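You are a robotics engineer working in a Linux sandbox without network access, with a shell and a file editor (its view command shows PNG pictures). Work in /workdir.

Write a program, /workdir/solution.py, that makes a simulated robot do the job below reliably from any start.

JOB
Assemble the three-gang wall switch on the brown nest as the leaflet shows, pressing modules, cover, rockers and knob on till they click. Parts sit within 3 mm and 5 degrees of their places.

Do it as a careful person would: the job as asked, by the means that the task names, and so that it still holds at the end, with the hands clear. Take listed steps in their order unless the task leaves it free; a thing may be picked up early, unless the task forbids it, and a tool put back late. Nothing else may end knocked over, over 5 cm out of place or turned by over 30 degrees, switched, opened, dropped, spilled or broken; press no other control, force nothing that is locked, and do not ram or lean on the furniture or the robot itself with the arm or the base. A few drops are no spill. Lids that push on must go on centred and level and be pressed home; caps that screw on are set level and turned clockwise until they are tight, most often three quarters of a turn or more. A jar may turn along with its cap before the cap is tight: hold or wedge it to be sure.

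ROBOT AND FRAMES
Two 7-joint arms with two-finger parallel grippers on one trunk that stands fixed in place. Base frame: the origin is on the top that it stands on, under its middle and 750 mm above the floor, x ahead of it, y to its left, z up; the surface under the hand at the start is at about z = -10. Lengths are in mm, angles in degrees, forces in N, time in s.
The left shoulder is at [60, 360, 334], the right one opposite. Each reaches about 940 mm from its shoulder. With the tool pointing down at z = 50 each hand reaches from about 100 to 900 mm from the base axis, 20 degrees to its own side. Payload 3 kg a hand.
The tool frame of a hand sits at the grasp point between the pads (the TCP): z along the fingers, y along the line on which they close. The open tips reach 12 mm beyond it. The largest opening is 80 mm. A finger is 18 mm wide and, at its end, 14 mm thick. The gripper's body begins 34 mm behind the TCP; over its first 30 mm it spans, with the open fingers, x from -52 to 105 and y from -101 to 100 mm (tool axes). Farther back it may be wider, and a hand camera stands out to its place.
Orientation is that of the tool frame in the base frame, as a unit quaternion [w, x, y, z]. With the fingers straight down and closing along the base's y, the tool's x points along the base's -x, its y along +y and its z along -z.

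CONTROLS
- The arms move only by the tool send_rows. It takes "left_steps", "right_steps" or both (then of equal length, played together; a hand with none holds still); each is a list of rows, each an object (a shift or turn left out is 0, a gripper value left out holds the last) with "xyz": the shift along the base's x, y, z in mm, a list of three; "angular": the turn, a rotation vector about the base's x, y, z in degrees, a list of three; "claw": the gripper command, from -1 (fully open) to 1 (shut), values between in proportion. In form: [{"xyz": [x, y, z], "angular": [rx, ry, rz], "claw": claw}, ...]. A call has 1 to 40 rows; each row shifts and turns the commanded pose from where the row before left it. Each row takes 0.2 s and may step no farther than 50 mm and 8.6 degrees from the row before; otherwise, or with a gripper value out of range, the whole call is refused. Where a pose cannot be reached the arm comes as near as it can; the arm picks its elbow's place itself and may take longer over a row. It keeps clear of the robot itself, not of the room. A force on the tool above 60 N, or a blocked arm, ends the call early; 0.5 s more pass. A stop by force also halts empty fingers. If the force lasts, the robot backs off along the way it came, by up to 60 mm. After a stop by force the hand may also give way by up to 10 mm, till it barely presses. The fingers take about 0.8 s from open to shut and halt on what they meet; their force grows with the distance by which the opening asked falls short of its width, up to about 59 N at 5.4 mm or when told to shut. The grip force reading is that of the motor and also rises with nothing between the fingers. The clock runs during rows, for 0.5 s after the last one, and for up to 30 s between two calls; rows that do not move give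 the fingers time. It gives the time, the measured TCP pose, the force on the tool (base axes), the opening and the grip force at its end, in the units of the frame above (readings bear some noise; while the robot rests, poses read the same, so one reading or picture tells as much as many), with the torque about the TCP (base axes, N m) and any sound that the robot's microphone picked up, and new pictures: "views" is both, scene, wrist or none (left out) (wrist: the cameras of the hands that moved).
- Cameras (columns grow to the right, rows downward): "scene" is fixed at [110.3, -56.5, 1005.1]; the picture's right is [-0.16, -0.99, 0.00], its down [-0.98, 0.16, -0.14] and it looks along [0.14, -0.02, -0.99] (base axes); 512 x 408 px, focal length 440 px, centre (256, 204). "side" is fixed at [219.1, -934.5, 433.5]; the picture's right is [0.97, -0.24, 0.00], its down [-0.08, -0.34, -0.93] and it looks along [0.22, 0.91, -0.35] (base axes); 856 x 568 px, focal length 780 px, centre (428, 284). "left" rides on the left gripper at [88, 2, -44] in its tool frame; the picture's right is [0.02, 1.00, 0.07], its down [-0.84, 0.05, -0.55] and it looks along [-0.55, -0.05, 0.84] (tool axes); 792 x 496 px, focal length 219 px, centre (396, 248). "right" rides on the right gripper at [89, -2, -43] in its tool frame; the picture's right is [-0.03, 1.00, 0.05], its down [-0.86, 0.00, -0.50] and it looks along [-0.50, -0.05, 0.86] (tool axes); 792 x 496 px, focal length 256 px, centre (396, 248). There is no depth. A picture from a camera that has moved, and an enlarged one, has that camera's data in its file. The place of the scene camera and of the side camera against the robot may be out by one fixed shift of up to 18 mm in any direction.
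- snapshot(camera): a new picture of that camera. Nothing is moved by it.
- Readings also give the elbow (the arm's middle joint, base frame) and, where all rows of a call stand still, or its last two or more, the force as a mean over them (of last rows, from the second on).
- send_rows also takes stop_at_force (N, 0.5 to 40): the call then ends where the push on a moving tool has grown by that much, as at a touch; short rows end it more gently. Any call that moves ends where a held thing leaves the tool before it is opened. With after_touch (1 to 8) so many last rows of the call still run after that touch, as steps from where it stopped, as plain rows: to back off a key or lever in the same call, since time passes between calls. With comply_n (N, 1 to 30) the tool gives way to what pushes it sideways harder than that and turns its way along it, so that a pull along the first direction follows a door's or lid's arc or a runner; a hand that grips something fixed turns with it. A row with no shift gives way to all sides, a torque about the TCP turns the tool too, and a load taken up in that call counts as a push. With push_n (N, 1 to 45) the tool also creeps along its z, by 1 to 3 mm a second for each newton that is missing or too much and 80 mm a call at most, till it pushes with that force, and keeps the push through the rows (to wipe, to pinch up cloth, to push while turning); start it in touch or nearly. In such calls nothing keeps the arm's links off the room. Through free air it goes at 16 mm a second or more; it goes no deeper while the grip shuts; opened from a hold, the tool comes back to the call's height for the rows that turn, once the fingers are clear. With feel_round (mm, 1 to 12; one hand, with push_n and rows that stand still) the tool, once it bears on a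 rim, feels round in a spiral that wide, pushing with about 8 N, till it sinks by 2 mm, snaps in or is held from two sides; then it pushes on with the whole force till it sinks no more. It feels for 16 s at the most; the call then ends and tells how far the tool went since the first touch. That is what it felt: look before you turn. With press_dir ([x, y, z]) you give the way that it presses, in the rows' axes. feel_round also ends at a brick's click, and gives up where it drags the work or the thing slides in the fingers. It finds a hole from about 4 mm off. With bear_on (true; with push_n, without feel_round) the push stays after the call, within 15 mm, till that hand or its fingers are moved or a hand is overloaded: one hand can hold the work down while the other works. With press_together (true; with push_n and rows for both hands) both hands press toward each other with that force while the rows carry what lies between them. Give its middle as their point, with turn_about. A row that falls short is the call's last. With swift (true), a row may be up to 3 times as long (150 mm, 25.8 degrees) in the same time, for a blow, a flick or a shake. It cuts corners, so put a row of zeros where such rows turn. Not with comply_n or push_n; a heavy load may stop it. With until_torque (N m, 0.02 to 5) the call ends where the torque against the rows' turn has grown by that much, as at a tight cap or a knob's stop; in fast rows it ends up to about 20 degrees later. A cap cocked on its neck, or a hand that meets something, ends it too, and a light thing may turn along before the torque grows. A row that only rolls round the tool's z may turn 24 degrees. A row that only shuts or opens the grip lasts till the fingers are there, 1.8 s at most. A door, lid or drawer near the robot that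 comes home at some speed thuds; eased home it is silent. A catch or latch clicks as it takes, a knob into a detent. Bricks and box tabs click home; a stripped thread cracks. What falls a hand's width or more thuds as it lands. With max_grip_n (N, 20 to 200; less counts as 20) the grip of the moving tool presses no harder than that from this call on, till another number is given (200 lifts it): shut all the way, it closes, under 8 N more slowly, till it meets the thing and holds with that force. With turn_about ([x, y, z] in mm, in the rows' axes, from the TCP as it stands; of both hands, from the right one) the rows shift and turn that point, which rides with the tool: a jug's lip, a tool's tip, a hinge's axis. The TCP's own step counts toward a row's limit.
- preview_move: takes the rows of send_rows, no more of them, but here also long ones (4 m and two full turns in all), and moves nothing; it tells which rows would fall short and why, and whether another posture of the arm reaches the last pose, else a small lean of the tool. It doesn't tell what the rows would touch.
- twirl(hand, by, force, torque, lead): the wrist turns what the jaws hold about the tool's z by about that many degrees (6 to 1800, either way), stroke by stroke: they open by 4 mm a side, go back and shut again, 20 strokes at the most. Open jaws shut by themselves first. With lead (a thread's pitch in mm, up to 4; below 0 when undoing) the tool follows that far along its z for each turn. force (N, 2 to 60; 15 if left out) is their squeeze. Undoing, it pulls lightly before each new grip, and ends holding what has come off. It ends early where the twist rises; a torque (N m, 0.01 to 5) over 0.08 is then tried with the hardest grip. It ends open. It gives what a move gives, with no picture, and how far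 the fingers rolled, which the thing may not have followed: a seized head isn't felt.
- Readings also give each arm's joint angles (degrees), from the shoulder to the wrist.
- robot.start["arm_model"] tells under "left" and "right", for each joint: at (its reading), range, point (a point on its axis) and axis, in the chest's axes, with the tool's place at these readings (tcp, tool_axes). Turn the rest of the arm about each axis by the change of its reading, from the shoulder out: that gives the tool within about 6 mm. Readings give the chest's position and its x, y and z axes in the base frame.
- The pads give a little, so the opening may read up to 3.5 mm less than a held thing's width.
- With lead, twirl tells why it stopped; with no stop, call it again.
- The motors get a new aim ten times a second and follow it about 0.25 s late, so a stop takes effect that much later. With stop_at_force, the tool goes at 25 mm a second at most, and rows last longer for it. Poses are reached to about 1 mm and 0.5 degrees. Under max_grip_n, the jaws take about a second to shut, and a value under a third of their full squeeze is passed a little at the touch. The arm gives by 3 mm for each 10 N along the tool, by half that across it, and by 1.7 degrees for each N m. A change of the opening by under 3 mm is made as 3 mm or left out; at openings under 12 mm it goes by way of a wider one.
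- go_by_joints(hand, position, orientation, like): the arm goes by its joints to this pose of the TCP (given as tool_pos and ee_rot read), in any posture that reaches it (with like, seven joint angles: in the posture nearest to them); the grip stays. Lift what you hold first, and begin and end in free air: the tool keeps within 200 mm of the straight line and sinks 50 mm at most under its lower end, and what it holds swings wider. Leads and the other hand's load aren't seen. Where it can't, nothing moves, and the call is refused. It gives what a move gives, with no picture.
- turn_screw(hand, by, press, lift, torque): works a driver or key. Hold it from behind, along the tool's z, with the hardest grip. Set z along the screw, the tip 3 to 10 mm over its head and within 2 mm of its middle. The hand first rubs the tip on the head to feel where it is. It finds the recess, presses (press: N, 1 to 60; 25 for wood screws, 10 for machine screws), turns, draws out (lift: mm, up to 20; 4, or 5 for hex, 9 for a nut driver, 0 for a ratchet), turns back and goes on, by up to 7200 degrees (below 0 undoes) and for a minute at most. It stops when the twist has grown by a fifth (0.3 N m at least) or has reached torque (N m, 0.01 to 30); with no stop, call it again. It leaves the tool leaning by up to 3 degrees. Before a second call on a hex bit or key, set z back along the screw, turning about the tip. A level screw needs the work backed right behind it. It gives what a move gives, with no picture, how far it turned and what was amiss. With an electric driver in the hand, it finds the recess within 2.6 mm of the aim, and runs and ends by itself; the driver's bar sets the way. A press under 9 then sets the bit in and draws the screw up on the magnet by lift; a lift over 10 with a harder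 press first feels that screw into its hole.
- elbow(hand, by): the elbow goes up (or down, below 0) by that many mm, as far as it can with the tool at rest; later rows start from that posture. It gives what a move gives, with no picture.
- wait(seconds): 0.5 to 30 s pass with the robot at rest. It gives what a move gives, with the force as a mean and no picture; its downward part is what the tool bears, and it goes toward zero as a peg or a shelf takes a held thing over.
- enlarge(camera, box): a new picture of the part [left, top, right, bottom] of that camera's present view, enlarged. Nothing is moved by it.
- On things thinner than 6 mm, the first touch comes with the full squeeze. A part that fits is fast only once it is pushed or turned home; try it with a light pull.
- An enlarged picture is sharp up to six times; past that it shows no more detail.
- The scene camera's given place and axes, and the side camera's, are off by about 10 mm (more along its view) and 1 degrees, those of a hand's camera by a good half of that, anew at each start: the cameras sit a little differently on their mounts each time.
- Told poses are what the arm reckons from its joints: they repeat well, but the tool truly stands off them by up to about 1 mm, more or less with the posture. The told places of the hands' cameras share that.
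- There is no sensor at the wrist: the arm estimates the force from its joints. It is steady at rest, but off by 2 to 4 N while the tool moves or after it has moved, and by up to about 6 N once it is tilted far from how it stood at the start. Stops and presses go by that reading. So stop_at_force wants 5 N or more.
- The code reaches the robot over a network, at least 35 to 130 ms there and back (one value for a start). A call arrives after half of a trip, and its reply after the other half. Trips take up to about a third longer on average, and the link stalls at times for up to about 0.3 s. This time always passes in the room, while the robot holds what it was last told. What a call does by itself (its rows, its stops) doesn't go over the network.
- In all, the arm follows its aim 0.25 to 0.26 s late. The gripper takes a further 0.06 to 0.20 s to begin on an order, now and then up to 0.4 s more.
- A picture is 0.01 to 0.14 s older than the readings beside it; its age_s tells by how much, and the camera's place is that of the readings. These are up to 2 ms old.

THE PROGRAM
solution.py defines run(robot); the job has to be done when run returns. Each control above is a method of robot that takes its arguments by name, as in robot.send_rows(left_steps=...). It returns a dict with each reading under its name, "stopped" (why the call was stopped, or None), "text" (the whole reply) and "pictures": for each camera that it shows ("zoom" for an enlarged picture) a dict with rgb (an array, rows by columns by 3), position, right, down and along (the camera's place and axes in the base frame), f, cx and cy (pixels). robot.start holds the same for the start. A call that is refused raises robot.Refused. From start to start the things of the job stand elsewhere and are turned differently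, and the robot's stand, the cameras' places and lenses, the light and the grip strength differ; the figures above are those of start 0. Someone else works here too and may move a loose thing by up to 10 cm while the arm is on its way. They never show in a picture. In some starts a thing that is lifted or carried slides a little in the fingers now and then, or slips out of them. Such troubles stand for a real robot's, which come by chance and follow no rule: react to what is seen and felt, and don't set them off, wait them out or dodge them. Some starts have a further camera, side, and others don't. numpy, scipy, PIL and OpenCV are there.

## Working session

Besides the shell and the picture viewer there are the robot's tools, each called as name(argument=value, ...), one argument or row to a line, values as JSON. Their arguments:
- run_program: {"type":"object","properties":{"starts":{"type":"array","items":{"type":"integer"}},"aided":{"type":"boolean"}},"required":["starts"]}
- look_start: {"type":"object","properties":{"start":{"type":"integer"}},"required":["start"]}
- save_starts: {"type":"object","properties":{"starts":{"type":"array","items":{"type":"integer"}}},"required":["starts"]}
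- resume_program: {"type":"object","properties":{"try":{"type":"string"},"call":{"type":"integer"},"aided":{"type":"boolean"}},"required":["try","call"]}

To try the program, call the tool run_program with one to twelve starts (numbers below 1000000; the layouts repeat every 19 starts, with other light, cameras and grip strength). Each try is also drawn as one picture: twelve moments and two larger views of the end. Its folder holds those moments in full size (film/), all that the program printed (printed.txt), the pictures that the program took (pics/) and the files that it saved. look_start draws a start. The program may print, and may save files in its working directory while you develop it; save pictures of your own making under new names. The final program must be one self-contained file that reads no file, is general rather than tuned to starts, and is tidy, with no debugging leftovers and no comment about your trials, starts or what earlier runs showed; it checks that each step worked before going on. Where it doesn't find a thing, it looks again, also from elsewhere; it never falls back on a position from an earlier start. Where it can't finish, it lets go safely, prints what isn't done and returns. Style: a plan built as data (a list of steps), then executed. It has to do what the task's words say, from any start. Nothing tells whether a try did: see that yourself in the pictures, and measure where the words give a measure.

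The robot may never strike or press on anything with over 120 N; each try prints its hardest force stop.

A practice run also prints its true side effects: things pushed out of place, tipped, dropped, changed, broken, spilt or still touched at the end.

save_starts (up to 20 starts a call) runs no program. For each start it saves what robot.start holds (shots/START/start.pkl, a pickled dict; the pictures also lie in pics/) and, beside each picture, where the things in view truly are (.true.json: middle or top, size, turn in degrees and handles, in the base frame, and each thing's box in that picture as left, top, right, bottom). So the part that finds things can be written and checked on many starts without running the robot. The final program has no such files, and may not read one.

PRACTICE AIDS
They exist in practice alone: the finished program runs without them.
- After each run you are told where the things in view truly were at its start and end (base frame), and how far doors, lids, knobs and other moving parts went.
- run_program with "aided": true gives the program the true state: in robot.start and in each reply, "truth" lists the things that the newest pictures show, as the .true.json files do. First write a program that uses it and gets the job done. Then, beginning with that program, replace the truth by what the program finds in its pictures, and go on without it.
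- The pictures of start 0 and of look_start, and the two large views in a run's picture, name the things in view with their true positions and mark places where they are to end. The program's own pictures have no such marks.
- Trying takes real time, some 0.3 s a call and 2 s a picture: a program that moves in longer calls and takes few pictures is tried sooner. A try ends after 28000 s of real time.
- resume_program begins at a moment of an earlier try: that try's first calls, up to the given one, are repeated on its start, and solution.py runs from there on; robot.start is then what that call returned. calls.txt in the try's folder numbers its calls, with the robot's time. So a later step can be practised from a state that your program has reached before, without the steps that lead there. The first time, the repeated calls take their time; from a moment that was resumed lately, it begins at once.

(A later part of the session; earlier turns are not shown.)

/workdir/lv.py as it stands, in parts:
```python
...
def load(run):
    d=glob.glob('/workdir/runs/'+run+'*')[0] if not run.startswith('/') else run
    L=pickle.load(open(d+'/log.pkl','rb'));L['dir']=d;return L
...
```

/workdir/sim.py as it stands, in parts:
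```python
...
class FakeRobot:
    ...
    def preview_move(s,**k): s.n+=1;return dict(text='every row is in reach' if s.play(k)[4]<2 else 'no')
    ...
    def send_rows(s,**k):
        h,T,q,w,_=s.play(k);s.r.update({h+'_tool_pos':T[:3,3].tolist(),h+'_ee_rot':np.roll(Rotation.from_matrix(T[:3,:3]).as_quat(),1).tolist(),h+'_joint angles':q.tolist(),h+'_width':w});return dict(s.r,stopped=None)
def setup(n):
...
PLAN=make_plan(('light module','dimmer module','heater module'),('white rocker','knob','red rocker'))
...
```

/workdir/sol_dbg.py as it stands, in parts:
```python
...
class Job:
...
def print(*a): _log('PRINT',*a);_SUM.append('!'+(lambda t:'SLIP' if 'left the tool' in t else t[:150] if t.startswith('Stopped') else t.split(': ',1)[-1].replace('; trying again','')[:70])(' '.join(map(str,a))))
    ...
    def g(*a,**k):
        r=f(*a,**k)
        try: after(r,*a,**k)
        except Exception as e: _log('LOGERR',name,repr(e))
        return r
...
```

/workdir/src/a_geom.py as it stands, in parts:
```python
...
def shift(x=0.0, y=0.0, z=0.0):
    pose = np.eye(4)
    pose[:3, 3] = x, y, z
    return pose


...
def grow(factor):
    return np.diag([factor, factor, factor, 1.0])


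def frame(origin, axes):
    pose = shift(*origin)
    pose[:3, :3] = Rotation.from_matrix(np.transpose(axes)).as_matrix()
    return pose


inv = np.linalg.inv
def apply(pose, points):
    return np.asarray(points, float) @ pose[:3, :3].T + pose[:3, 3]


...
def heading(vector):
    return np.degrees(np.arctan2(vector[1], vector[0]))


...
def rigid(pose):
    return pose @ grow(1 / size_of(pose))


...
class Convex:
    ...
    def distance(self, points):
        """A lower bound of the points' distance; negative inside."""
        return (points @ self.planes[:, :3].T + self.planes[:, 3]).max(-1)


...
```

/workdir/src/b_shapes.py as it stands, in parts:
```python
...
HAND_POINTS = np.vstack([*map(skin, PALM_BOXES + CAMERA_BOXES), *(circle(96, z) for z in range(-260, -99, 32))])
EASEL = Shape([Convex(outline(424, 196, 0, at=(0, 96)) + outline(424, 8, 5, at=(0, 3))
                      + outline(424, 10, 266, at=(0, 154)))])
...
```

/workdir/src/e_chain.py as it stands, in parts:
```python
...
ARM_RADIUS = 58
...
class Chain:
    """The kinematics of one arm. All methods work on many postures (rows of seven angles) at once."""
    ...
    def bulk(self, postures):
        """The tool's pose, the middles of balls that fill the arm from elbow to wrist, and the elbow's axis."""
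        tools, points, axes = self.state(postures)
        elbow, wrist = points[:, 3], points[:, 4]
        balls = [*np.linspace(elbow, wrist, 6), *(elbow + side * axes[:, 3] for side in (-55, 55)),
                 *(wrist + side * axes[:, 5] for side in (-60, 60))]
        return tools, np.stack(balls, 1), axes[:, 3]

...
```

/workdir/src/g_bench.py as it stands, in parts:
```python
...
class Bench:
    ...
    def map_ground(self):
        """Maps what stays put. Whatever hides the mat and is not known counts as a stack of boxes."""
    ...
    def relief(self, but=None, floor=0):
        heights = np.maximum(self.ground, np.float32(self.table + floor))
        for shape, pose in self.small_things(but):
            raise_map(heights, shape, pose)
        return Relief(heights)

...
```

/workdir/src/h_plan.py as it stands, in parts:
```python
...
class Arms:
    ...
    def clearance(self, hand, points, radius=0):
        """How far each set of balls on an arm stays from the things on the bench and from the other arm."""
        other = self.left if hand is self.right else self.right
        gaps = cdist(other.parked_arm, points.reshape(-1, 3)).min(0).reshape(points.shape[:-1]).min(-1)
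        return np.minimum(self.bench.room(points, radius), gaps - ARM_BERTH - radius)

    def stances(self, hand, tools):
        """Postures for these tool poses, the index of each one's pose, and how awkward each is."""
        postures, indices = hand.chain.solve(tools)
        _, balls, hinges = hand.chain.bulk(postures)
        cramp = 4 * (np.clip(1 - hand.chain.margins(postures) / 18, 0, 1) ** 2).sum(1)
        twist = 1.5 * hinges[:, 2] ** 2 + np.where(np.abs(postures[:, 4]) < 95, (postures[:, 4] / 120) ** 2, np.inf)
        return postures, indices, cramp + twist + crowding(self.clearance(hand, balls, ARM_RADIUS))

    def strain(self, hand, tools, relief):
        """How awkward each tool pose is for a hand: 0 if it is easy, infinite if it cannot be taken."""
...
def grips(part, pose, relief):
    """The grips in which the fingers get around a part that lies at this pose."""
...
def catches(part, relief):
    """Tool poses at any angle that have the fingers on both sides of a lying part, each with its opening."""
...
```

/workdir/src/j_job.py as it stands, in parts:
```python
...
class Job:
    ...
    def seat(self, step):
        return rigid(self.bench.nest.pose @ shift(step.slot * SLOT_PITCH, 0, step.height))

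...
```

```bash
cd /workdir && cat src/h_plan.py
```

```text
# ----------------------------------------------------------------------------------------------
# Ways through free air
# ----------------------------------------------------------------------------------------------


def crowding(room):
    return np.where(room > 5, 2 * np.clip(1 - room / 35, 0, 1) ** 2, np.inf)


class Arms:
    """Both hands, of which one works while the other is parked."""

    def __init__(self, link):
        self.left, self.right = self.hands = [Hand(link, side) for side in ("left", "right")]
        self.bench = Bench(self.hands)
        self.active = self.right

    def clearance(self, hand, points, radius=0):
        """How far each set of balls on an arm stays from the things on the bench and from the other arm."""
        other = self.left if hand is self.right else self.right
        gaps = cdist(other.parked_arm, points.reshape(-1, 3)).min(0).reshape(points.shape[:-1]).min(-1)
        return np.minimum(self.bench.room(points, radius), gaps - ARM_BERTH - radius)

    def stances(self, hand, tools):
        """Postures for these tool poses, the index of each one's pose, and how awkward each is."""
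        postures, indices = hand.chain.solve(tools)
        _, balls, hinges = hand.chain.bulk(postures)
        cramp = 4 * (np.clip(1 - hand.chain.margins(postures) / 18, 0, 1) ** 2).sum(1)
        twist = 1.5 * hinges[:, 2] ** 2 + np.where(np.abs(postures[:, 4]) < 95, (postures[:, 4] / 120) ** 2, np.inf)
        return postures, indices, cramp + twist + crowding(self.clearance(hand, balls, ARM_RADIUS))

    def strain(self, hand, tools, relief):
        """How awkward each tool pose is for a hand: 0 if it is easy, infinite if it cannot be taken."""
        costs, body = np.full(len(tools), np.inf), apply_each(tools, HAND_POINTS)
        headroom = relief.headroom(body, 6)
        free = np.flatnonzero(headroom > 1)
        _, indices, efforts = self.stances(hand, tools[free])
        np.minimum.at(costs, free[indices], efforts)
        costs[free] += crowding(self.clearance(hand, body[free])) + np.maximum(7 - headroom[free], 0)
        for pose in hand.shunned:
            costs += 6 * (np.abs((tools - pose) * [60, 60, 60, 1]).max((1, 2)) < 10)
        return costs

    def room(self, hand, postures, body=HAND_POINTS):
        tools, balls, _ = hand.chain.bulk(postures)
        return np.minimum(self.clearance(hand, apply_each(tools, body)), self.clearance(hand, balls, ARM_RADIUS))

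    def ladder(self, hand, posture, least):
        """The postures through which an arm passes as its tool goes straight up, from the least height on."""
        rungs, tool = [], hand.chain.tool_at(posture)
        room = min(self.room(hand, posture[None])[0] - 3, 5)
        for height in (0, 18, 36, 55, 80, 110, 145, 185, 230, 280, 330):
            options = hand.chain.follow(posture, shift(z=least + height) @ tool)
            posture = next((each for each in options if self.room(hand, each[None])[0] >= room), None)
            if posture is None:
                break
            rungs.append(tuple(posture))
        return rungs

    def way(self, hand, start, pose, above, tips, lift=0):
        """Postures between which the arm can swing, from straight over a posture to straight over a pose; or None.

        tips: points on the fingers and on what they hold.
        """
        relief, body = self.bench.relief(floor=UNSEEN), np.vstack([HAND_POINTS, tips])

        @cache
        def free(a, b):
            span = np.abs(np.subtract(a, b)).max()
            postures = np.linspace(a, b, int(span / 2.5) + 3)
            tools = hand.chain.state(postures)[0]
            path = tools[:, :3, 3]
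            stray = norm(path[:, None] - np.linspace(path[0], path[-1], 20)).min(1).max()
            arch = np.minimum(8 + span * (0.5 - np.abs(np.linspace(-0.5, 0.5, len(path)))), 35)
            if stray > 180 or path[:, 2].min() < path[[0, -1], 2].min() - 40:
                return False
            room = self.room(hand, postures, body)
            return (np.all(relief.headroom(apply_each(tools, body), 10) > arch)
                    and np.all(room > np.minimum(arch + room[[0, -1]].min() - 14, 18)))

        goals, _, efforts = self.stances(hand, pose[None])
        ups, random = self.ladder(hand, start, lift), np.random.default_rng(0)
        for goal in goals[np.argsort(efforts)[:np.isfinite(efforts).sum()][:12:3]]:
            ends = sorted(itertools.product(enumerate(ups), enumerate(self.ladder(hand, goal, max(above, lift)))),
                          key=lambda pair: pair[0][0] + pair[1][0])
            easy = [((each[0] + each[2]).clip(-99, 99), -20, 0, 130, 0, 70, each[6]) for each in (start, goal)]
            others = random.normal((start + goal + sum(np.array(easy))) / 4, 25, (30, 7))
            others = map(tuple, others[hand.chain.margins(others).min(1) > 5])
            for stops, ((_, up), (_, down)) in itertools.product(((), *zip(easy), easy, *zip(others)), ends):
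                if all(itertools.starmap(free, itertools.pairwise((up, *stops, down)))):
                    return np.array([up, *stops, down])
        return None

    def go(self, hand, pose, above=0.0, load=()):
        """Takes a hand to so far above a pose to which it can then go straight down. Tells whether it got there."""
        tips = np.vstack([finger_points(hand.opening), *load])
        for lift in (0, 80):
            way = self.way(hand, hand.reading("joint angles"), pose, above, tips, lift)
            if way is None:
                break
            if hand is not self.active:
                self.park()
                self.active = hand
            if hand.swing(way, 90 if load else 300) and hand.can_reach(pose):
                hand.move(shift(z=above) @ pose)
                return True
        hand.shunned.append(pose)
        return False

    def park(self):
        """Takes the working hand out of the way. If it is hemmed in, it first goes back the way it came."""
        hand, trail = self.active, self.active.trail[-4:]
        while not self.go(hand, hand.parking):
            if not trail:
                raise Trouble(f"the {hand.side} hand finds no way out")
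            hand.hop(hand.reading("joint angles"), trail.pop(), 300)

    def go_to_any(self, poses, costs=0.0, above=0.0):
        """Takes the handiest hand to so far above the best of these poses and returns that pose's index."""
        relief = self.bench.relief()
        table = np.array([self.strain(hand, np.reshape(poses, (-1, 4, 4)), relief) + 1.5 * (hand is not self.active)
                          + costs + [apart(hand.pose, pose) / 400 for pose in poses] for hand in self.hands])
        for side, index in zip(*np.unravel_index(np.argsort(table, None)[:8], table.shape)):
            if np.isfinite(table[side, index]) and self.go(self.hands[side], poses[index], above):
                return index
        raise Trouble("neither hand can get there")


# ----------------------------------------------------------------------------------------------
# Choosing grips and moves
# ----------------------------------------------------------------------------------------------

PLAY, LOOK_HEIGHT, AWKWARD = 3.0, 38, 6
HEMMED_IN = 120     # tall things nearer to a part than this may be in the hand's way
TOPPLE = 50         # a part that is set down with more lean than this falls toward the hand


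@dataclass(eq=False)
class Grip:
    hold: np.ndarray    # the tool's pose in the part's frame
    width: float
    bite: float         # how far the fingertips reach below the middle of the faces
    cost: float
    back: np.ndarray    # the shift of the tool to where it comes straight down


@dataclass(eq=False)
class Move:
    hand: Hand
    grip: Grip
    take: np.ndarray    # the tool's pose where it grips
    goal: np.ndarray    # the part's pose where it is put
    cost: float
    to_seat: bool = False


def grips(part, pose, relief):
    """The grips in which the fingers get around a part that lies at this pose."""
    found = []
    for pinch in part.pinches:
        point, axis = apply(pose, pinch.point), rigid(pose)[:3, :3] @ pinch.axis
        if abs(axis[2]) > 0.45:
            continue
        width = pinch.width * size_of(pose)
        fingers = np.vstack([finger_points(width), finger_points(width + 2 * PLAY)])
        down = axis[2] * axis - [0, 0, 1]
        for across, tilt in itertools.product((axis, -axis), pinch.tilts):
            lean = turn(y=tilt) @ shift(z=-PAD_MIDDLE)
            tool = frame(point, [np.cross(across, down), across, down]) @ lean
            depth = apply(lean, fingers)[:, 2].max()
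            bite = min(pinch.bite, depth, depth + relief.headroom(apply(tool, fingers), 2) - 0.9)
            tool = shift(z=depth - bite) @ tool
            own = apply(inv(tool) @ pose, part.shape.edge_samples[0][::2])
            beside = np.column_stack([own[:, 0], np.abs(own[:, 1]) - width / 2 - PLAY, own[:, 2]])
            if bite > 0.8 and all(solid.distance(points).min() > 0 for shape, points in
                                  ((FINGER, beside), (KNUCKLE, beside), (PALM, own)) for solid in shape.solids):
                cost = pinch.cost + abs(tilt) / 30 + 2 * (1 - bite / min(pinch.bite, depth))
                found.append(Grip(inv(rigid(pose)) @ tool, width, bite, cost, shift(z=-pinch.run_up)))
    return found


def catches(part, relief):
    """Tool poses at any angle that have the fingers on both sides of a lying part, each with its opening."""
    points = apply(part.pose, part.shape.points)
    for yaw, tilt, roll in itertools.product(range(0, 360, 10), (0, 20, -20, 40, 55), (0, 12, -12, 24, -24)):
        opening = np.ptp(apply(turn(z=-yaw), points)[:, 1]) / np.cos(np.radians(roll)) + 3 * PLAY
        tool = pointing(part.middle, yaw) @ turn(x=roll) @ turn(y=tilt) @ shift(z=4 - TIP)
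        tool = shift(z=1.5 - relief.headroom(apply(tool, finger_points(opening)), 2)) @ tool
        tips = apply(tool, [(0, side * opening / 2, TIP) for side in (-1, 1)])
        if opening < 80 and tips[:, 2].max() < points[:, 2].max() - 2:
            yield tool, opening


def release_gaps(tools, width, relief):
    """How far over these poses the fingers must stay to open freely."""
    fingers = np.vstack([finger_points(width + 2), finger_points(width + 2 * PLAY)])
    return np.maximum(0.7 - relief.headroom(apply_each(tools, fingers), 0), 0)


def hover_height(part, goal, size, relief):
    """How far over its goal a part clears all that stands around that."""
    return max(-relief.headroom(apply(goal @ grow(size), part.shape.edge_samples[0]), 6), 0) + 13


def retreat(tool, table):
    """The poses by which the fingers duck out from under a part that has toppled onto them."""
    yaw = heading(tool[:3, 1]) - 90
    return np.array([shift(*tool[:2, 3], table) @ turn(z=yaw) @ pointing((back, 0, 24), 0, tilt)
                     for back, tilt in ((40, 45), (95, 15))])


def load_points(part, hold, size):
    return apply(inv(hold) @ grow(size), np.vstack([part.shape.points, part.shape.edge_samples[0][::6]]))


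class Planner:
    """Finds moves for a part: straight to its seat, or else to where it can be gripped better."""

    def __init__(self, arms):
        self.arms, self.bench = arms, arms.bench
        self.tried = {part: [] for part in self.bench.things.values()}

    def moves(self, part, pose, options, goals, drop, relief):
        """The moves that take a part from a pose to one of the goals and let it fall no more than drop."""
        found, takes = [], rigid(pose) @ np.reshape([grip.hold for grip in options], (-1, 4, 4))
        gates = takes @ np.reshape([grip.back for grip in options], (-1, 4, 4))
        for hand in self.arms.hands:
            efforts = np.maximum(self.arms.strain(hand, takes, relief), self.arms.strain(hand, gates, relief))
            for grip, take, effort in zip(options, takes, efforts):
                puts = goals @ grip.hold
                fair = (puts[:, 2, 0] > -0.38) & (np.abs(puts[:, 2, 1]) < 0.1) & (puts[:, 2, 2] < 0.1)
                if np.isinf(effort) or not fair.any():
                    continue
                puts = puts[fair]
                gaps = release_gaps(puts, grip.width, relief)
                puts[:, 2, 3] += gaps
                costs = effort + grip.cost + gaps / 5 + self.arms.strain(hand, puts, relief) + (1 + puts[:, 2, 2])
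                costs += norm(puts[:, :3, 1] - take[:3, 1]) / 4 + 3 * np.maximum(-puts[:, 2, 0], 0)
                found += [Move(hand, grip, take, goal, cost)
                          for goal, gap, cost in zip(goals[fair], gaps, costs) if gap <= drop and np.isfinite(cost)]
        return found

    def settled(self, part, pose):
        """The pose that a part takes when it is let go on the table at this one."""
        ups = np.array([attitude[2, :3] for x, y in part.rests for attitude in part.alike(turn(x=x, y=y))])
        up = pose[:3, :3] @ ups[np.argmax(ups @ pose[2, :3])]
        tip_over = turn(*Rotation.align_vectors([0, 0, 1], up)[0].as_rotvec(degrees=True))
        pose = rigid(pose) @ grow(self.bench.size)
        return part.shape.resting(tip_over @ pose, apply(pose, part.shape.middle), self.bench.table)

    def places_to_rest(self, part):
        """Poses on free spots of the table in which the part would stay, and be no less upright than now."""
        bench, attitudes = self.bench, {}
        leans = np.array([(8, 0), *((0, lean) for lean in (0, 8, 16, *part.leans))])
        for (x, y), lean in itertools.product(part.rests, (*leans, *-leans)):
            least = 0.9 if norm(lean) in part.leans else max(rigid(part.pose)[2, 2] - 0.3, -0.5)
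            for rest in part.alike(turn(x=x, y=y))[::max(part.folds // 2, 1)]:
                if not lean.any() or rest[2, 2] > least:
                    attitudes[(*rest[2, :3].round(2), *lean)] = turn(*lean) @ rest @ grow(bench.size)
        places = np.reshape([rigid(part.shape.resting(turn(z=yaw) @ attitude, spot, bench.table))
                             for spot in bench.free_spots(part, 4) for yaw in range(0, 360, 45)
                             for attitude in attitudes.values()], (-1, 4, 4))
        return places if part.folds > 1 else places[places[:, :3, 1] @ part.pose[:3, 1] > 0.5]

    def detours(self, part, options, seats, relief):
        """Moves that lay a part on the table as it has not lain before. Their costs include the way on from there."""
        by_goal, by_rest, grips_at_rest = {}, {}, {}
        for move in self.ranked(self.moves(part, part.pose, options, self.places_to_rest(part), 3, relief)):
            by_goal.setdefault(move.goal.tobytes(), []).append(move)
        for group in by_goal.values():
            rest = self.settled(part, group[0].goal)
            up, place = tuple(rest[2, :3].round(1)), tuple(rest.round(1).flat)
            if up not in grips_at_rest:
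                grips_at_rest[up] = grips(part, rest, relief)
            if place not in by_rest:
                onward = self.moves(part, rest, grips_at_rest[up], seats, part.drop, relief)
                by_rest[place] = (min([move.cost for move in onward], default=12 + 8 * (1 - up[2]) ** 2)
                                  + (apply(rest, part.shape.middle)[2] - self.bench.table) / 5
                                  + 20 * any(apart(rigid(rest), earlier) < 35 for earlier in self.tried[part]))
            lean = norm(turn_between(group[0].goal, rigid(rest)))
            for move in group:
                move.cost += by_rest[place] + min(lean, 30) / 8
                if lean > TOPPLE:
                    way_out = retreat(move.goal @ move.grip.hold, self.bench.table)
                    move.cost += self.arms.strain(move.hand, way_out, relief).max()
                if np.isfinite(move.cost):
                    yield move

    def ranked(self, moves):
        return sorted(moves, key=lambda move: move.cost + 0.8 * (move.hand is not self.arms.active))

    def next_move(self, part, seat, due):
        """Makes the way to the place over the part where the best move begins, and returns that move or None.

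        A part that is not due yet is only laid aside.
        """
        arms, relief, seats = self.arms, self.bench.relief(part), np.array(part.alike(seat))
        self.tried[part] += part.alike(rigid(part.pose))
        options, refused = grips(part, part.pose, relief), []
        moves = [replace(move, to_seat=True)
                 for move in self.moves(part, part.pose, options, seats, part.drop, relief) if due]
        if all(move.cost > AWKWARD for move in moves):
            moves += self.detours(part, options, seats, relief)
        for move in self.ranked(moves):
            if (move.hand, move.grip) not in refused:
                if arms.go(move.hand, move.take @ move.grip.back, LOOK_HEIGHT):
                    return move
                refused.append((move.hand, move.grip))
        return None

    def way_out(self, part):
        """Makes the way to where a hand can catch a hemmed-in part and slide it farther from tall things.

        Returns the tool's pose and opening for the catch and the shift to make, or None.
        """
        arms, bench, relief = self.arms, self.bench, self.bench.relief(part)
        ways = np.array([(0, 0, 0), *circle(140, 0)])
        rooms = bench.room((part.middle + ways + [0, 0, 80])[:, None])
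        if rooms[0] > HEMMED_IN:
            return None
        order = np.argsort(0.4 * norm(part.middle + ways - bench.nest.middle) - rooms)
        paths = [np.array([shift(*ways[index] * share + [0, 0, 3]) for share in (0.25, 0.5, 0.75, 1)])
                 for index in order if rooms[index] > rooms[0]]
        options = [(arms.strain(hand, tool[None], relief)[0] + opening / 10 + 5 * abs(tool[2, 1]), hand, tool, opening)
                   for tool, opening in catches(part, relief) for hand in arms.hands]
        for cost, hand, tool, opening in sorted(options, key=lambda option: option[0])[:12]:
            points = np.vstack([apply(part.pose, part.shape.points), apply(tool, finger_points(opening))])
            free = [path[-1] for path in paths if relief.headroom(apply_each(path, points), 2).min() > 1
                    and np.isfinite(cost + arms.strain(hand, path @ tool, relief)).all()]
            if free and arms.go(hand, tool, LOOK_HEIGHT):
                return tool, opening, free[0]
        return None
```

```bash
cd /workdir && cat > t29.py <<'EOF'
import pickle,numpy as np,sys
src=''.join(open('src/'+f).read() for f in sorted(__import__('os').listdir('src')) if f.endswith('.py'))
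exec(src)
np.set_printoptions(precision=1,suppress=True,linewidth=200)
L=pickle.load(open('runs/112_start33/log.pkl','rb'))
S=pickle.load(open('shots/14/start.pkl','rb'))
print(L['leaflet'],L['nest'][:3,3],L['stand'][:3,3])
ch=Chain(S['arm_model']['right'],frame(S['chest position'],S['chest axes']))
for q in ([-18,11,-16,165,12,63,-2],[28,35,-48,160,42,69,-26],[-22,23,-12,164,23,54,-8]):
    t,b,h=ch.bulk(np.array([q],float));print(t[0,:3,3]);print(b[0].T)
    print('easel',[round(min(s.distance(apply(inv(L['leaflet']),p[None])).min() for s in EASEL.solids)) for p in b[0]])
print(ch.low,ch.high)
EOF
python3 t29.py; grep -n "t139[3-7]" runs/112_start33/debug.txt | cut -c1-60; grep -n "139[0-7]\." runs/112_start33/calls.txt | cut -c1-200
```

```text
[[  -0.2    0.9    0.   347.6]
 [  -0.9   -0.2    0.  -329.8]
 [   0.     0.     1.    -1.4]
 [   0.     0.     0.     1. ]] [ 293.6 -296.4   -0.3] [ 251.3 -121.    -1.4]
[ 171.5 -415.    69.3]
[[ 184.3  200.7  217.1  233.5  249.9  266.3  153.8  214.8  223.4  309.2]
 [-424.3 -440.1 -455.8 -471.5 -487.3 -503.  -470.  -378.7 -544.9 -461.1]
 [ 629.3  554.1  478.9  403.7  328.5  253.3  632.2  626.5  255.5  251.2]]
easel [437, 381, 325, 269, 213, 157, 454, 420, 185, 129]
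[ 173.7 -412.7   31.5]
[[ 288.7  289.8  290.9  292.   293.1  294.2  276.4  301.   245.9  342.6]
 [-307.8 -342.4 -377.  -411.6 -446.2 -480.8 -356.  -259.6 -508.5 -453. ]
 [ 561.4  490.9  420.4  349.9  279.3  208.8  584.9  538.   231.   186.6]]
easel [339, 294, 250, 205, 160, 115, 351, 328, 162, 69]
[ 161.1 -402.1   21.5]
[[ 236.9  239.8  242.7  245.7  248.6  251.5  206.9  266.8  202.1  301. ]
 [-450.  -459.5 -469.  -478.5 -488.  -497.5 -495.9 -404.1 -530.8 -464.3]
 [ 593.6  515.7  437.8  359.8  281.9  204.   598.1  589.2  211.1  196.8]]
easel [368, 323, 279, 235, 190, 146, 385, 350, 184, 107]
[-164.  -99. -164.    6. -164.  -33. -209.] [164.  99. 164. 174. 164. 179. 119.]
1007:1359 338M     send r 2  t1393 [174.7, -416.2, 69.1] F [
1010:1360 338M     send r 3  t1394 [176.3, -415.2, 30.1] F [
1011:1361 338M     send r 9 {'stop_at_force': 7} t1396 [175.
1012:1362 338M     send r 2  t1397 [175.6, -413.6, 31.6] F [
880:880 1390.8 s send_rows
881:881 1392.7 s send_rows
882:882 1392.8 s enlarge
883:883 1394.4 s send_rows
884:884 1396.4 s send_rows
885:885 1397.4 s send_rows
```

View /workdir/runs/112_start33/film/10_1276s.png

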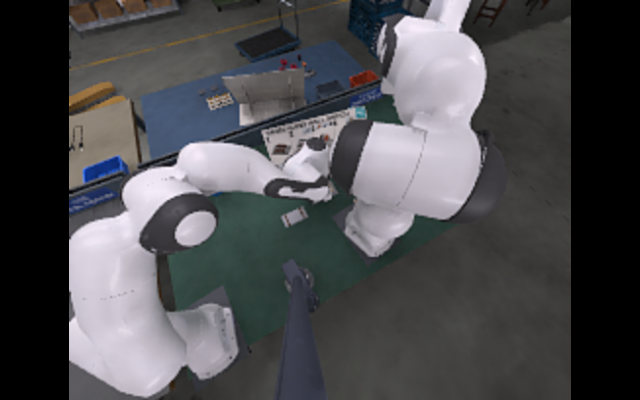

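```bash
cd /workdir && cp solution.py sol_keep.py && cat > solution.py <<'EOF'
import numpy as np
def run(robot):
    s=robot.start
    print(np.round(s['right_joint angles']),s['right_tool_pos'])
    d=np.array([-11.1,14.1,-10.1])/9
    for n in (1,9):
        r=robot.preview_move(right_steps=[{'xyz':d.tolist()}]*n)
        print({k:v for k,v in r.items() if k!='pictures'})
    r=robot.send_rows(right_steps=[{'xyz':d.tolist()}],stop_at_force=7)
    print(r['text'][:900])
EOF
```

```text
(no output)
```

resume_program(
  try="112_start33",
  call=883,
)

```text
start 33: the program ran to its end; ended at 1393 s after 3 calls; force stops 0; side effects: the hand isn't clear of ms knob; picture: runs/113_start33/film.png
truly, at the start (base frame, mm): grid frame middle [252.0, -121.0, 13.0], turned -96.0 degrees; light switch module middle [212.0, -237.0, 9.0], turned -31.0 degrees; dimmer module middle [365.0, -656.0, 9.0], turned -161.0 degrees; heater switch module middle [151.0, -248.0, 9.0], turned -72.0 degrees; cover frame middle [113.0, -145.0, 4.0], turned 3.0 degrees; white rocker middle [117.0, -494.0, 3.0], turned -118.0 degrees; red rocker middle [162.0, -645.0, 3.0], turned -83.0 degrees; dimmer knob middle [159.0, -398.0, 5.0], turned 67.0 degrees; switch bench bin middle [614.0, 93.0, 28.0], turned -73.0 degrees; boxed wall switch middle [528.0, -678.0, 97.0], turned -120.0 degrees; switch leaflet middle [440.0, -354.0, 128.0], turned -105.0 degrees; boxed wall switch middle [530.0, -679.0, 58.0], turned -123.0 degrees; boxed wall switch middle [531.0, -680.0, 18.0], turned -126.0 degrees
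truly, at the end (base frame, mm): grid frame middle [294.0, -296.0, 34.0], turned -96.0 degrees; light switch module middle [296.0, -274.0, 32.0], turned -96.0 degrees; dimmer module middle [294.0, -296.0, 37.0], turned -96.0 degrees; heater switch module middle [292.0, -318.0, 32.0], turned -96.0 degrees; cover frame middle [294.0, -296.0, 38.0], turned 84.0 degrees; white rocker middle [296.0, -274.0, 45.0], turned 84.0 degrees; red rocker middle [292.0, -318.0, 46.0], turned 84.0 degrees; dimmer knob middle [159.0, -398.0, 5.0], turned 67.0 degrees; switch leaflet middle [440.0, -354.0, 128.0], turned -105.0 degrees; boxed wall switch middle [530.0, -679.0, 58.0], turned -123.0 degrees; boxed wall switch middle [531.0, -680.0, 18.0], turned -126.0 degrees; boxed wall switch middle [528.0, -678.0, 97.0], turned -120.0 degrees
[-19.  21. -13. 162.  18.  57.  -6.] [175.8, -414.5, 30.0]
{'stopped': None, 'text': 'every row is in reach', 'every row is in reach': ''}
{'stopped': None, 'text': 'every row is in reach', 'every row is in reach': ''}
clock: 1392.7
left_tool_pos: [250.2, 620.7, 379.9]
left_ee_rot: [-0.001, -0.383, 0.924, -0.001]
left_ft_force: [2.0, 1.7, 0.3]
left_torque: [-0.16, -0.03, -0.01]
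left_width: 13.7
left_finger_force: 0.1
left_joint angles: [-55.9, -43.2, 1.6, 150.2, 1.2, 73.1, -10.1]
left_elbow: [-25.8, 228.9, 621.0]
right_tool_pos: [175.2, -413.2, 29.2]
right_ee_rot: [-0.447, 0.339, 0.806, 0.188]
right_ft_force: [1.9, -0.4, 1.7]
right_torque: [-0.25, -0.41, 0.31]
right_width: 26.0
right_finger_force: 0.0
right_joint angles: [-19.0, 21.3, -12.9, 161.9, 17.9, 56.7, -6.3]
right_elbow: [233.0, -438.9, 599.1]
right joints allow a turn about the tool's z of: [160.0, -270.0]
chest position: [0.0, 0.1, 333.9]
chest axes: [[1.0, 0.0, 0.0], [0.0, 1.0, 0.0], [0.0, 0.0, 1.0]]
head pan, tilt: [-33.9, 64.2]
```

```bash
cd /workdir && grep -n "run_up" src/*.py | head; cat > solution.py <<'EOF'
import numpy as np
from scipy.spatial.transform import Rotation
def run(robot):
    s=robot.start
    z=Rotation.from_quat(np.roll(s['right_ee_rot'],-1)).as_matrix()[:,2]
    d=z*22/9
    r=robot.preview_move(right_steps=[{'xyz':d.tolist()}]*9);print(r['text'])
    r=robot.send_rows(right_steps=[{'xyz':d.tolist()}]*9,stop_at_force=7)
    print(np.round(r['right_joint angles']),r['right_tool_pos'],r['stopped'],r['clock'])
    print(r['text'][:300], '...', r['text'][-300:])
EOF
```

```text
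src/b_shapes.py:121:    run_up: float = 0.0     # how far the fingers come in along their length, for places with no room overhead
src/h_plan.py:178:                found.append(Grip(inv(rigid(pose)) @ tool, width, bite, cost, shift(z=-pinch.run_up)))
```

resume_program(
  try="112_start33",
  call=883,
)

```text
start 33: the program ran to its end; ended at 1394 s after 2 calls; force stops 0; side effects: the hand isn't clear of ms knob; picture: runs/114_start33/film.png
truly, at the start (base frame, mm): grid frame middle [252.0, -121.0, 13.0], turned -96.0 degrees; light switch module middle [212.0, -237.0, 9.0], turned -31.0 degrees; dimmer module middle [365.0, -656.0, 9.0], turned -161.0 degrees; heater switch module middle [151.0, -248.0, 9.0], turned -72.0 degrees; cover frame middle [113.0, -145.0, 4.0], turned 3.0 degrees; white rocker middle [117.0, -494.0, 3.0], turned -118.0 degrees; red rocker middle [162.0, -645.0, 3.0], turned -83.0 degrees; dimmer knob middle [159.0, -398.0, 5.0], turned 67.0 degrees; switch bench bin middle [614.0, 93.0, 28.0], turned -73.0 degrees; boxed wall switch middle [528.0, -678.0, 97.0], turned -120.0 degrees; switch leaflet middle [440.0, -354.0, 128.0], turned -105.0 degrees; boxed wall switch middle [530.0, -679.0, 58.0], turned -123.0 degrees; boxed wall switch middle [531.0, -680.0, 18.0], turned -126.0 degrees
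truly, at the end (base frame, mm): dimmer module middle [294.0, -296.0, 37.0], turned -96.0 degrees; heater switch module middle [292.0, -318.0, 32.0], turned -96.0 degrees; cover frame middle [294.0, -296.0, 38.0], turned 84.0 degrees; white rocker middle [296.0, -274.0, 45.0], turned 84.0 degrees; red rocker middle [292.0, -318.0, 46.0], turned 84.0 degrees; dimmer knob middle [159.0, -398.0, 5.0], turned 67.0 degrees; switch leaflet middle [440.0, -354.0, 128.0], turned -105.0 degrees
every row is in reach
[-19.  23. -11. 164.  20.  53.  -8.] [163.4, -401.2, 18.8] None 1394.2
clock: 1394.2
left_tool_pos: [250.2, 620.7, 379.8]
left_ee_rot: [-0.001, -0.383, 0.924, -0.001]
left_ft_force: [1.9, 1.7, 0.4]
left_torque: [-0.16, -0.03, -0.02]
left_width: 13.7
left_finger_force: 0.1
left_joint angles: [-55.9, -43.2, 1.6, 150.3, 1.2, 73.1, -10.1]
left_elbow: [-25.8, 228.9, 621.0]
 ... orce: 0.0
right_joint angles: [-19.1, 23.4, -11.3, 163.5, 20.3, 53.2, -7.7]
right_elbow: [243.0, -439.9, 592.1]
right joints allow a turn about the tool's z of: [10.0, 0.0]
chest position: [0.0, 0.1, 333.9]
chest axes: [[1.0, 0.0, 0.0], [0.0, 1.0, 0.0], [0.0, 0.0, 1.0]]
head pan, tilt: [-33.9, 64.2]
```

```bash
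cd /workdir && cp sol_keep.py solution.py; grep -l "blocked" runs/*/debug.txt; for f in $(grep -l "blocked" runs/*/debug.txt | grep -v 112_); do echo $f; grep -B3 -m1 "blocked" $f | sed 's/^ *[0-9]* *//; s/  */ /g' | cut -c1-250; done; ls -d runs/*start14 runs/*start33 runs/*start52 runs/*start209014 | tr '\n' ' '; sed -n 112,213p src/b_shapes.py
```

```text
runs/052_start2/debug.txt
runs/052_start7/debug.txt
runs/083_start52/debug.txt
runs/112_start33/debug.txt
runs/052_start2/debug.txt
go_b r 0 t488 [368.5, -57.0, 112.0] F [-4.1, 2.8, -2.1] w 16.6 q [ 37 24 2 120 12 76 31] 
go_b r 0 t489 [340.9, -110.8, 150.8] F [-1.6, 2.6, -2.8] w 16.6 q [ 30 25 2 120 18 97 23] 
go_b r 0 t490 [325.2, -147.2, 213.4] F [-3.3, 1.8, -2.5] w 16.6 q [ 23 25 -1 119 25 117 14] 
send r 5 t492 [326.7, -146.7, 139.1] F [-2.9, 2.2, -3.6] w 16.6 STOP stopped in row 5 (right hand): the arm was blocked; the commanded pose is now the measured one
runs/052_start7/debug.txt
NOGO right [365. 197. 116.7] yaw30 tilt70
send r 11 t561 [314.6, 190.6, 202.3] F [-1.4, 1.2, -0.2] w 16.5 q [ 60 19 6 114 -2 48 43] 
go_b r 0 t562 [320.5, 168.6, 121.6] F [-1.5, 0.6, 2.1] w 16.5 q [ 46 36 9 101 32 70 41] 
go_b r 0 t564 [362.2, 198.5, 133.5] F [-1.9, 0.8, 1.3] w 16.5 q [37 52 8 88 67 92 39] STOP stopped (right hand): the arm was blocked (hand on something outside); the commanded pose is now the measured one
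runs/083_start52/debug.txt
342M REFUSED go_by_joints was refused: it found no way there; nothing moved
342M send r 4 t1287 [282.6, -332.5, 121.6] F [-2.0, -1.5, -1.8] w 18.7 
342M REFUSED go_by_joints was refused: it found no way there; nothing moved
342M send r 4 t1288 [282.5, -332.6, 121.6] F [-3.0, -0.8, -1.6] w 18.7 STOP stopped in row 1 (right hand): the arm was blocked (arm near the robot's body); the commanded pose is now the measured o
runs/006_start14 runs/029_start33 runs/038_start14 runs/040_start14 runs/041_start14 runs/043_start14 runs/044_start14 runs/046_start52 runs/052_start52 runs/053_start52 runs/054_start14 runs/055_start14 runs/056_start14 runs/057_start14 runs/057_start33 runs/058_start33 runs/059_start33 runs/060_start33 runs/061_start33 runs/062_start33 runs/075_start209014 runs/083_start33 runs/083_start52 runs/112_start33 runs/113_start33 runs/114_start33 @dataclass(frozen=True)
class Pinch:
    """Two faces by which a part can be held. The fingertips should reach `bite` below its point."""
    point: tuple
    axis: tuple
    width: float
    bite: float
    cost: float = 0.0
    tilts: tuple = (-27, -24, -21, -12, 0, 12, 24, 36, 48)
    run_up: float = 0.0     # how far the fingers come in along their length, for places with no room overhead


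@dataclass(frozen=True)
class Push:
    """A way to press on a seated part: the fingers' yaw from the part's y, opening and sideways offset."""
    yaw: float
    opening: float
    offset: float = 0.0


@dataclass(eq=False)
class Thing:
    name: str
    shape: Shape
    badge: tuple = ()       # the colours by which it is spotted
    rests: tuple = ((0, 0),)    # the turns about its x and y with which it can lie
    pinches: tuple = ()
    pushes: tuple = ()
    drop: float = 0.0       # how far over its seat it may be let go
    folds: int = 2          # its symmetry about z; 1 if it has to keep facing the robot
    leans: tuple = ()       # steep leans from which it still falls upright when it is set down
    levels: tuple = (0,)    # how far over the table it may be laid out
    leeway: tuple = (4, 4, 0.7, 0, 0, 10, 1)    # how far a first fit may shift, turn and grow it
    pose: np.ndarray = None     # None while it is not known where it lies
    last_place: np.ndarray = None
    seated: bool = False

    @property
    def middle(self):
        return apply(self.pose, self.shape.middle)

    def settle(self, pose):
        """Takes this as the thing's pose, and keeps its last place if that is not known."""
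        self.pose = pose
        self.last_place = self.last_place if pose is None else self.middle

    def differ(self, pose, other):
        """How far the thing's corners lie apart in two poses, as far as that shows."""
        return norm(apply(self.nearest_alike(pose, other), self.shape.points) - apply(other, self.shape.points)).max()

    def alike(self, pose):
        return [pose @ turn(z=360 * k / self.folds) for k in range(self.folds)]

    def nearest_alike(self, pose, other):
        """Of the poses that look the same as the given one, the nearest to another."""
        spin = heading(inv(pose)[:3, :3] @ other[:3, 0])
        return pose @ turn(z=spin if self.folds > 2 else round(spin / 180) * 180)


def make_things():
    x, y, z = np.eye(3)
    faces = ((0, 0), (0, 87), (0, 180), (87, 0))

    def module(name, shape, badge, top, width, rests, pushes):
        pinches = (Pinch((0, 0, 4), y, 47.7, 11),
                   *(Pinch((0, along, 6), x, width, 3.5, 1 + abs(along) / 4) for along in (0, -13, 13)),
                   *(Pinch((0, side * 13, (top - 18.2) / 2), z, top + 18.2, 9, 2) for side in (-1, 1)))
        return Thing(name, shape, badge, rests, pinches, pushes, drop=11.5)

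    def rocker(colour):
        pinches = (Pinch((0, 0, 4.4), y, 47.8, 3.4),
                   *(Pinch((0, along, 4.4), x, 22.5, 3.4, 1 + abs(along) / 4) for along in (0, -14, 14, -21, 21)))
        return Thing(f"{colour} rocker", rocker_shape(colour), (colour,), faces, pinches,
                     (Push(0, 14), Push(90, 0)), drop=6, leans=(28, 40))

    on_switch = (Push(0, 10), Push(90, 0), Push(90, 0, 4.5))
    grid_pinches = (Pinch((0, 0, 2.4), x, 24.25, 8),
                    *(Pinch((0, side * 30.8, 2.4), y, 18.1, 8, 3) for side in (-1, 1)))
    cover_pinches = (*(Pinch((along, side * 33.7, 8), y, 18.6, 2, abs(along) / 7)
                       for side in (-1, 1) for along in (0, -20, 20)),
                     *(Pinch((side * 38.8, 0, 8), x, 8.4, 2, 0.5) for side in (-1, 1)))
    knob_pinches = (*(Pinch((0, 0, 7), turn(z=yaw)[:3, 1], 21.05, 5.5) for yaw in range(0, 180, 30)),
                    *(Pinch(apply(turn(z=yaw), (2.5, 0, 11)), turn(z=yaw)[:3, 1], 21.05, 3.5, 10, (58,), 22)
                      for yaw in range(0, 360, 3)))
    things = (
        Thing("nest", nest_shape(), ("steel", "brown"), folds=1, leeway=(4, 4, 0, 0, 0, 10, 7)),
        Thing("cover frame", cover_shape(), ("tan",), faces[::2], cover_pinches,
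              (Push(0, 54), Push(90, 72)), drop=11, leans=(68, 74)),
        Thing("grid frame", grid_shape(), ("grey", "steel"), faces[:1], grid_pinches,
              (Push(0, 52, 14),), drop=0.5, folds=1, levels=(0, STAND_TOP), leeway=(4, 4, 3, 0, 0, 10, 0)),
        module("dimmer module", dimmer_shape(), ("blue", "white"), 9.3, 22.3, faces + ((0, 135),),
               (Push(0, 15), Push(90, 11))),
        module("heater module", switch_shape("orange"), ("orange",), 8.75, 18.9, faces, on_switch),
        module("light module", switch_shape("black"), ("black", "grey"), 8.75, 18.9, faces, on_switch),
        rocker("red"),
        Thing("knob", knob_shape(), ("tan", "white"), faces[:3], knob_pinches,
              (Push(0, 0), Push(90, 0)), drop=3, folds=12, leans=(28, 40)),
        rocker("white"),
    )
    return {thing.name: thing for thing in things}
```

```bash
cd /workdir && cat sim.py | head -70
```

```text
"""kinematic stand-in for planner tests"""
from dev import *
import json
NAMES={'grid frame':'grid frame','light switch module':'light module','dimmer module':'dimmer module','heater switch module':'heater module','cover frame':'cover frame','white rocker':'white rocker','red rocker':'red rocker','dimmer knob':'knob'}
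def truth(s):
    T={}
    for f in glob.glob(f'/workdir/shots/{s}/pics/*true*'):
        for t in json.load(open(f))['things'] or []: T[(t['name'],tuple(t['centre']))]=t
    return list(T.values())
class FakeRobot:
    class Refused(Exception): pass
    def __init__(s,start):
        s.start=start;s.r={k:v for k,v in start.items() if k!='pictures'};s.n=0
    def bind(s,hands): s.ch={h.side:h.chain for h in hands}
    def play(s,k):
        h='left' if 'left_steps' in k else 'right';T=toolpose(s.r,h);q=np.array([s.r[h+'_joint angles']],float);w=s.r[h+'_width'];worst=0
        for r in k[h+'_steps']:
            p=T[:3,3]+r.get('xyz',0);T=turn(*r.get('angular',(0,0,0)))@T;T[:3,3]=p
            if 'claw' in r: w=40*(1-r['claw'])
            n=s.ch[h].follow(q[0],T)
            if not n: worst=9
            else: q=n[0][None]
        return h,T,q[0],w,worst
    def preview_move(s,**k): s.n+=1;return dict(text='every row is in reach' if s.play(k)[4]<2 else 'no')
    def go_by_joints(s,hand,position,orientation,like):
        s.hops+=1;s.r.update({hand+'_tool_pos':position,hand+'_ee_rot':orientation,hand+'_joint angles':like});return dict(s.r,stopped=None)
    hops=0
    def send_rows(s,**k):
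        h,T,q,w,_=s.play(k);s.r.update({h+'_tool_pos':T[:3,3].tolist(),h+'_ee_rot':np.roll(Rotation.from_matrix(T[:3,:3]).as_quat(),1).tolist(),h+'_joint angles':q.tolist(),h+'_width':w});return dict(s.r,stopped=None)
def setup(n):
    st=pickle.load(open(f'/workdir/shots/{n}/start.pkl','rb'));rb=FakeRobot(st);job=Job(rb);rb.bind(job.arms.hands);b=job.bench
    T=truth(n);g={t['name']:t for t in T};gr=g['grid frame'];b.size=g['cover frame']['size'][0]/86;b.table=g['cover frame']['foot_top_z'][0]
    for k,v in NAMES.items():
        t=g[k];th=b.things[v];att=turn(z=t['yaw']+180)@turn(y=t['tilt'])@grow(b.size)
        th.pose=th.shape.resting(att,np.array(t['centre']),b.table+12*b.size*(v=='grid frame'));th.last_place=th.middle
    b.stand.pose=b.things['grid frame'].pose@shift(z=-12)
    b.nest.pose=shift(*gr['centre'][:2],b.table)@turn(z=gr['yaw'])@shift(171,61,0)@grow(b.size);b.nest.last_place=b.nest.middle
    lf=g['switch leaflet'];b.leaflet.pose=b.leaflet.shape.resting(turn(z=lf['yaw'])@grow(lf['size'][0]/420),np.array(lf['centre']),b.table+3)@shift(y=-20)
    b.bare[:]=True
    for t in T:
        if t['name'] in('boxed wall switch','switch bench bin'): 
            H=np.zeros(MAP_PLACES.shape[:2],np.float32);raise_map(H,Shape([box(*[(-x/2-8,x/2+8) for x in t['size'][:2]],(0,135))]),shift(*t['centre'][:2],b.table)@turn(z=t['yaw']));b.bare&=H[::4,::4]<1
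    b.map_ground()
    for h in job.arms.hands: h.move(pointing(h.shoulder+[340,0,46],0,0),h.parking)
    return job
def tp(T): c=coordinates(T);return '(%d,%d y%d t%d)'%(c[0],c[1],c[3],c[5])
def play(job,steps):
    b=job.bench;out=[]
    for step in steps:
        part=b.things[step.part];t0=time.time();o=[]
        for k in range(7):
            part=b.things[step.part];m=job.planner.next_move(part,job.seat(step),True)
            if m is None:
                o2=min((s for s in PLAN if not b.things[s.part].seated and s is not step),key=lambda s:norm(b.things[s.part].middle-part.middle),default=None)
                if o2: part=b.things[o2.part];m=job.planner.next_move(part,job.seat(o2),False);o.append('['+part.name[:3]+']')
                if m is None: o.append('FAIL');part=b.things[step.part];break
            m.hand.move(m.take);m.hand.set_opening(m.grip.width);job.load=Load(part,m.grip.hold,m.grip.width,rigid(part.pose));part.pose=None
            try: job.carry(m.goal)
            except Trouble as e: o.append('NOCARRY')
            o.append('%s%s%.0f'%(m.hand.side[0].upper(),'' if m.to_seat else '~',m.cost))
            if m.to_seat: break
            part.pose=job.planner.settled(part,m.goal);part.last_place=part.middle
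        part.pose=job.seat(step)@grow(b.size);part.seated=True
        out.append(step.part[:3]+':'+','.join(o)+('[%ds]'%(time.time()-t0) if time.time()-t0>6 else ''))
    return ' '.join(out)+' shun%d hops%d'%(sum(len(h.shunned) for h in job.arms.hands),job.link.robot.hops)
PLAN=make_plan(('light module','dimmer module','heater module'),('white rocker','knob','red rocker'))
def one(n): return '%d %s'%(n,play(setup(n),PLAN))
if __name__=='__main__':
    from multiprocessing import Pool
    for r in Pool(2).imap(one,[int(a) for a in sys.argv[1:]] or range(19)): print(r,flush=True)
```

```bash
cd /workdir && cat > t30.py <<'EOF'
from sim import *
job=setup(14);b=job.bench;arms=job.arms
L=pickle.load(open('runs/112_start33/log.pkl','rb'));b.leaflet.pose=shift(z=b.table-L['table'])@L['leaflet'];b.map_ground()
for st in PLAN[:-1]:
    p=b.things[st.part];p.pose=job.seat(st)@grow(b.size);p.seated=True
part=b.things['knob'];print(part.middle);relief=b.relief(part)
opts=grips(part,part.pose,relief)
takes=rigid(part.pose)@np.array([g.hold for g in opts]);gates=takes@np.array([g.back for g in opts])
for h in arms.hands:
    e=np.maximum(arms.strain(h,takes,relief),arms.strain(h,gates,relief))
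    for i in np.flatnonzero(np.isfinite(e)):
        q,_,eff=arms.stances(h,takes[i][None]);_,balls,_=h.chain.bulk(q);cl=arms.clearance(h,balls,ARM_RADIUS);ok=np.abs(q[:,4])<95
        print(h.side,'yaw %.0f tilt %.0f'%(heading(takes[i][:3,1])-90,np.degrees(np.arcsin(takes[i][2,0]))),'e%.1f g%.1f'%(e[i],opts[i].cost),'hand room %.0f'%arms.clearance(h,apply(takes[i],HAND_POINTS)[None])[0],'arm',np.sort(cl[ok]).round()[[0,ok.sum()//4,ok.sum()//2,-1]])
print('catches')
o=[(arms.strain(h,t[None],relief)[0],h.side,heading(t[:3,1])-90,np.degrees(np.arcsin(t[2,0])),np.degrees(np.arcsin(t[2,1])),arms.clearance(h,apply(t,HAND_POINTS)[None])[0]) for t,w in catches(part,relief) for h in arms.hands]
for r in sorted(o)[:10]: print('%.1f %s yaw%.0f tilt%.0f roll%.0f room%.0f'%r)
EOF
OMP_NUM_THREADS=1 python3 t30.py
```

```text
[ 159.   -398.      4.78]
right yaw -47 tilt 58 e7.0 g11.9 hand room 6 arm [-31.  19.  43.  60.]
catches
inf left yaw-260 tilt-20 roll0 room-46
inf left yaw-260 tilt-0 roll0 room-65
inf left yaw-260 tilt-0 roll12 room-66
inf left yaw-250 tilt-20 roll0 room-31
inf left yaw-250 tilt-0 roll0 room-51
inf left yaw-250 tilt-0 roll12 room-51
inf left yaw-250 tilt20 roll0 room-83
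inf left yaw-240 tilt-20 roll0 room-18
inf left yaw-240 tilt-0 roll-12 room-54
inf left yaw-240 tilt-0 roll0 room-38
```

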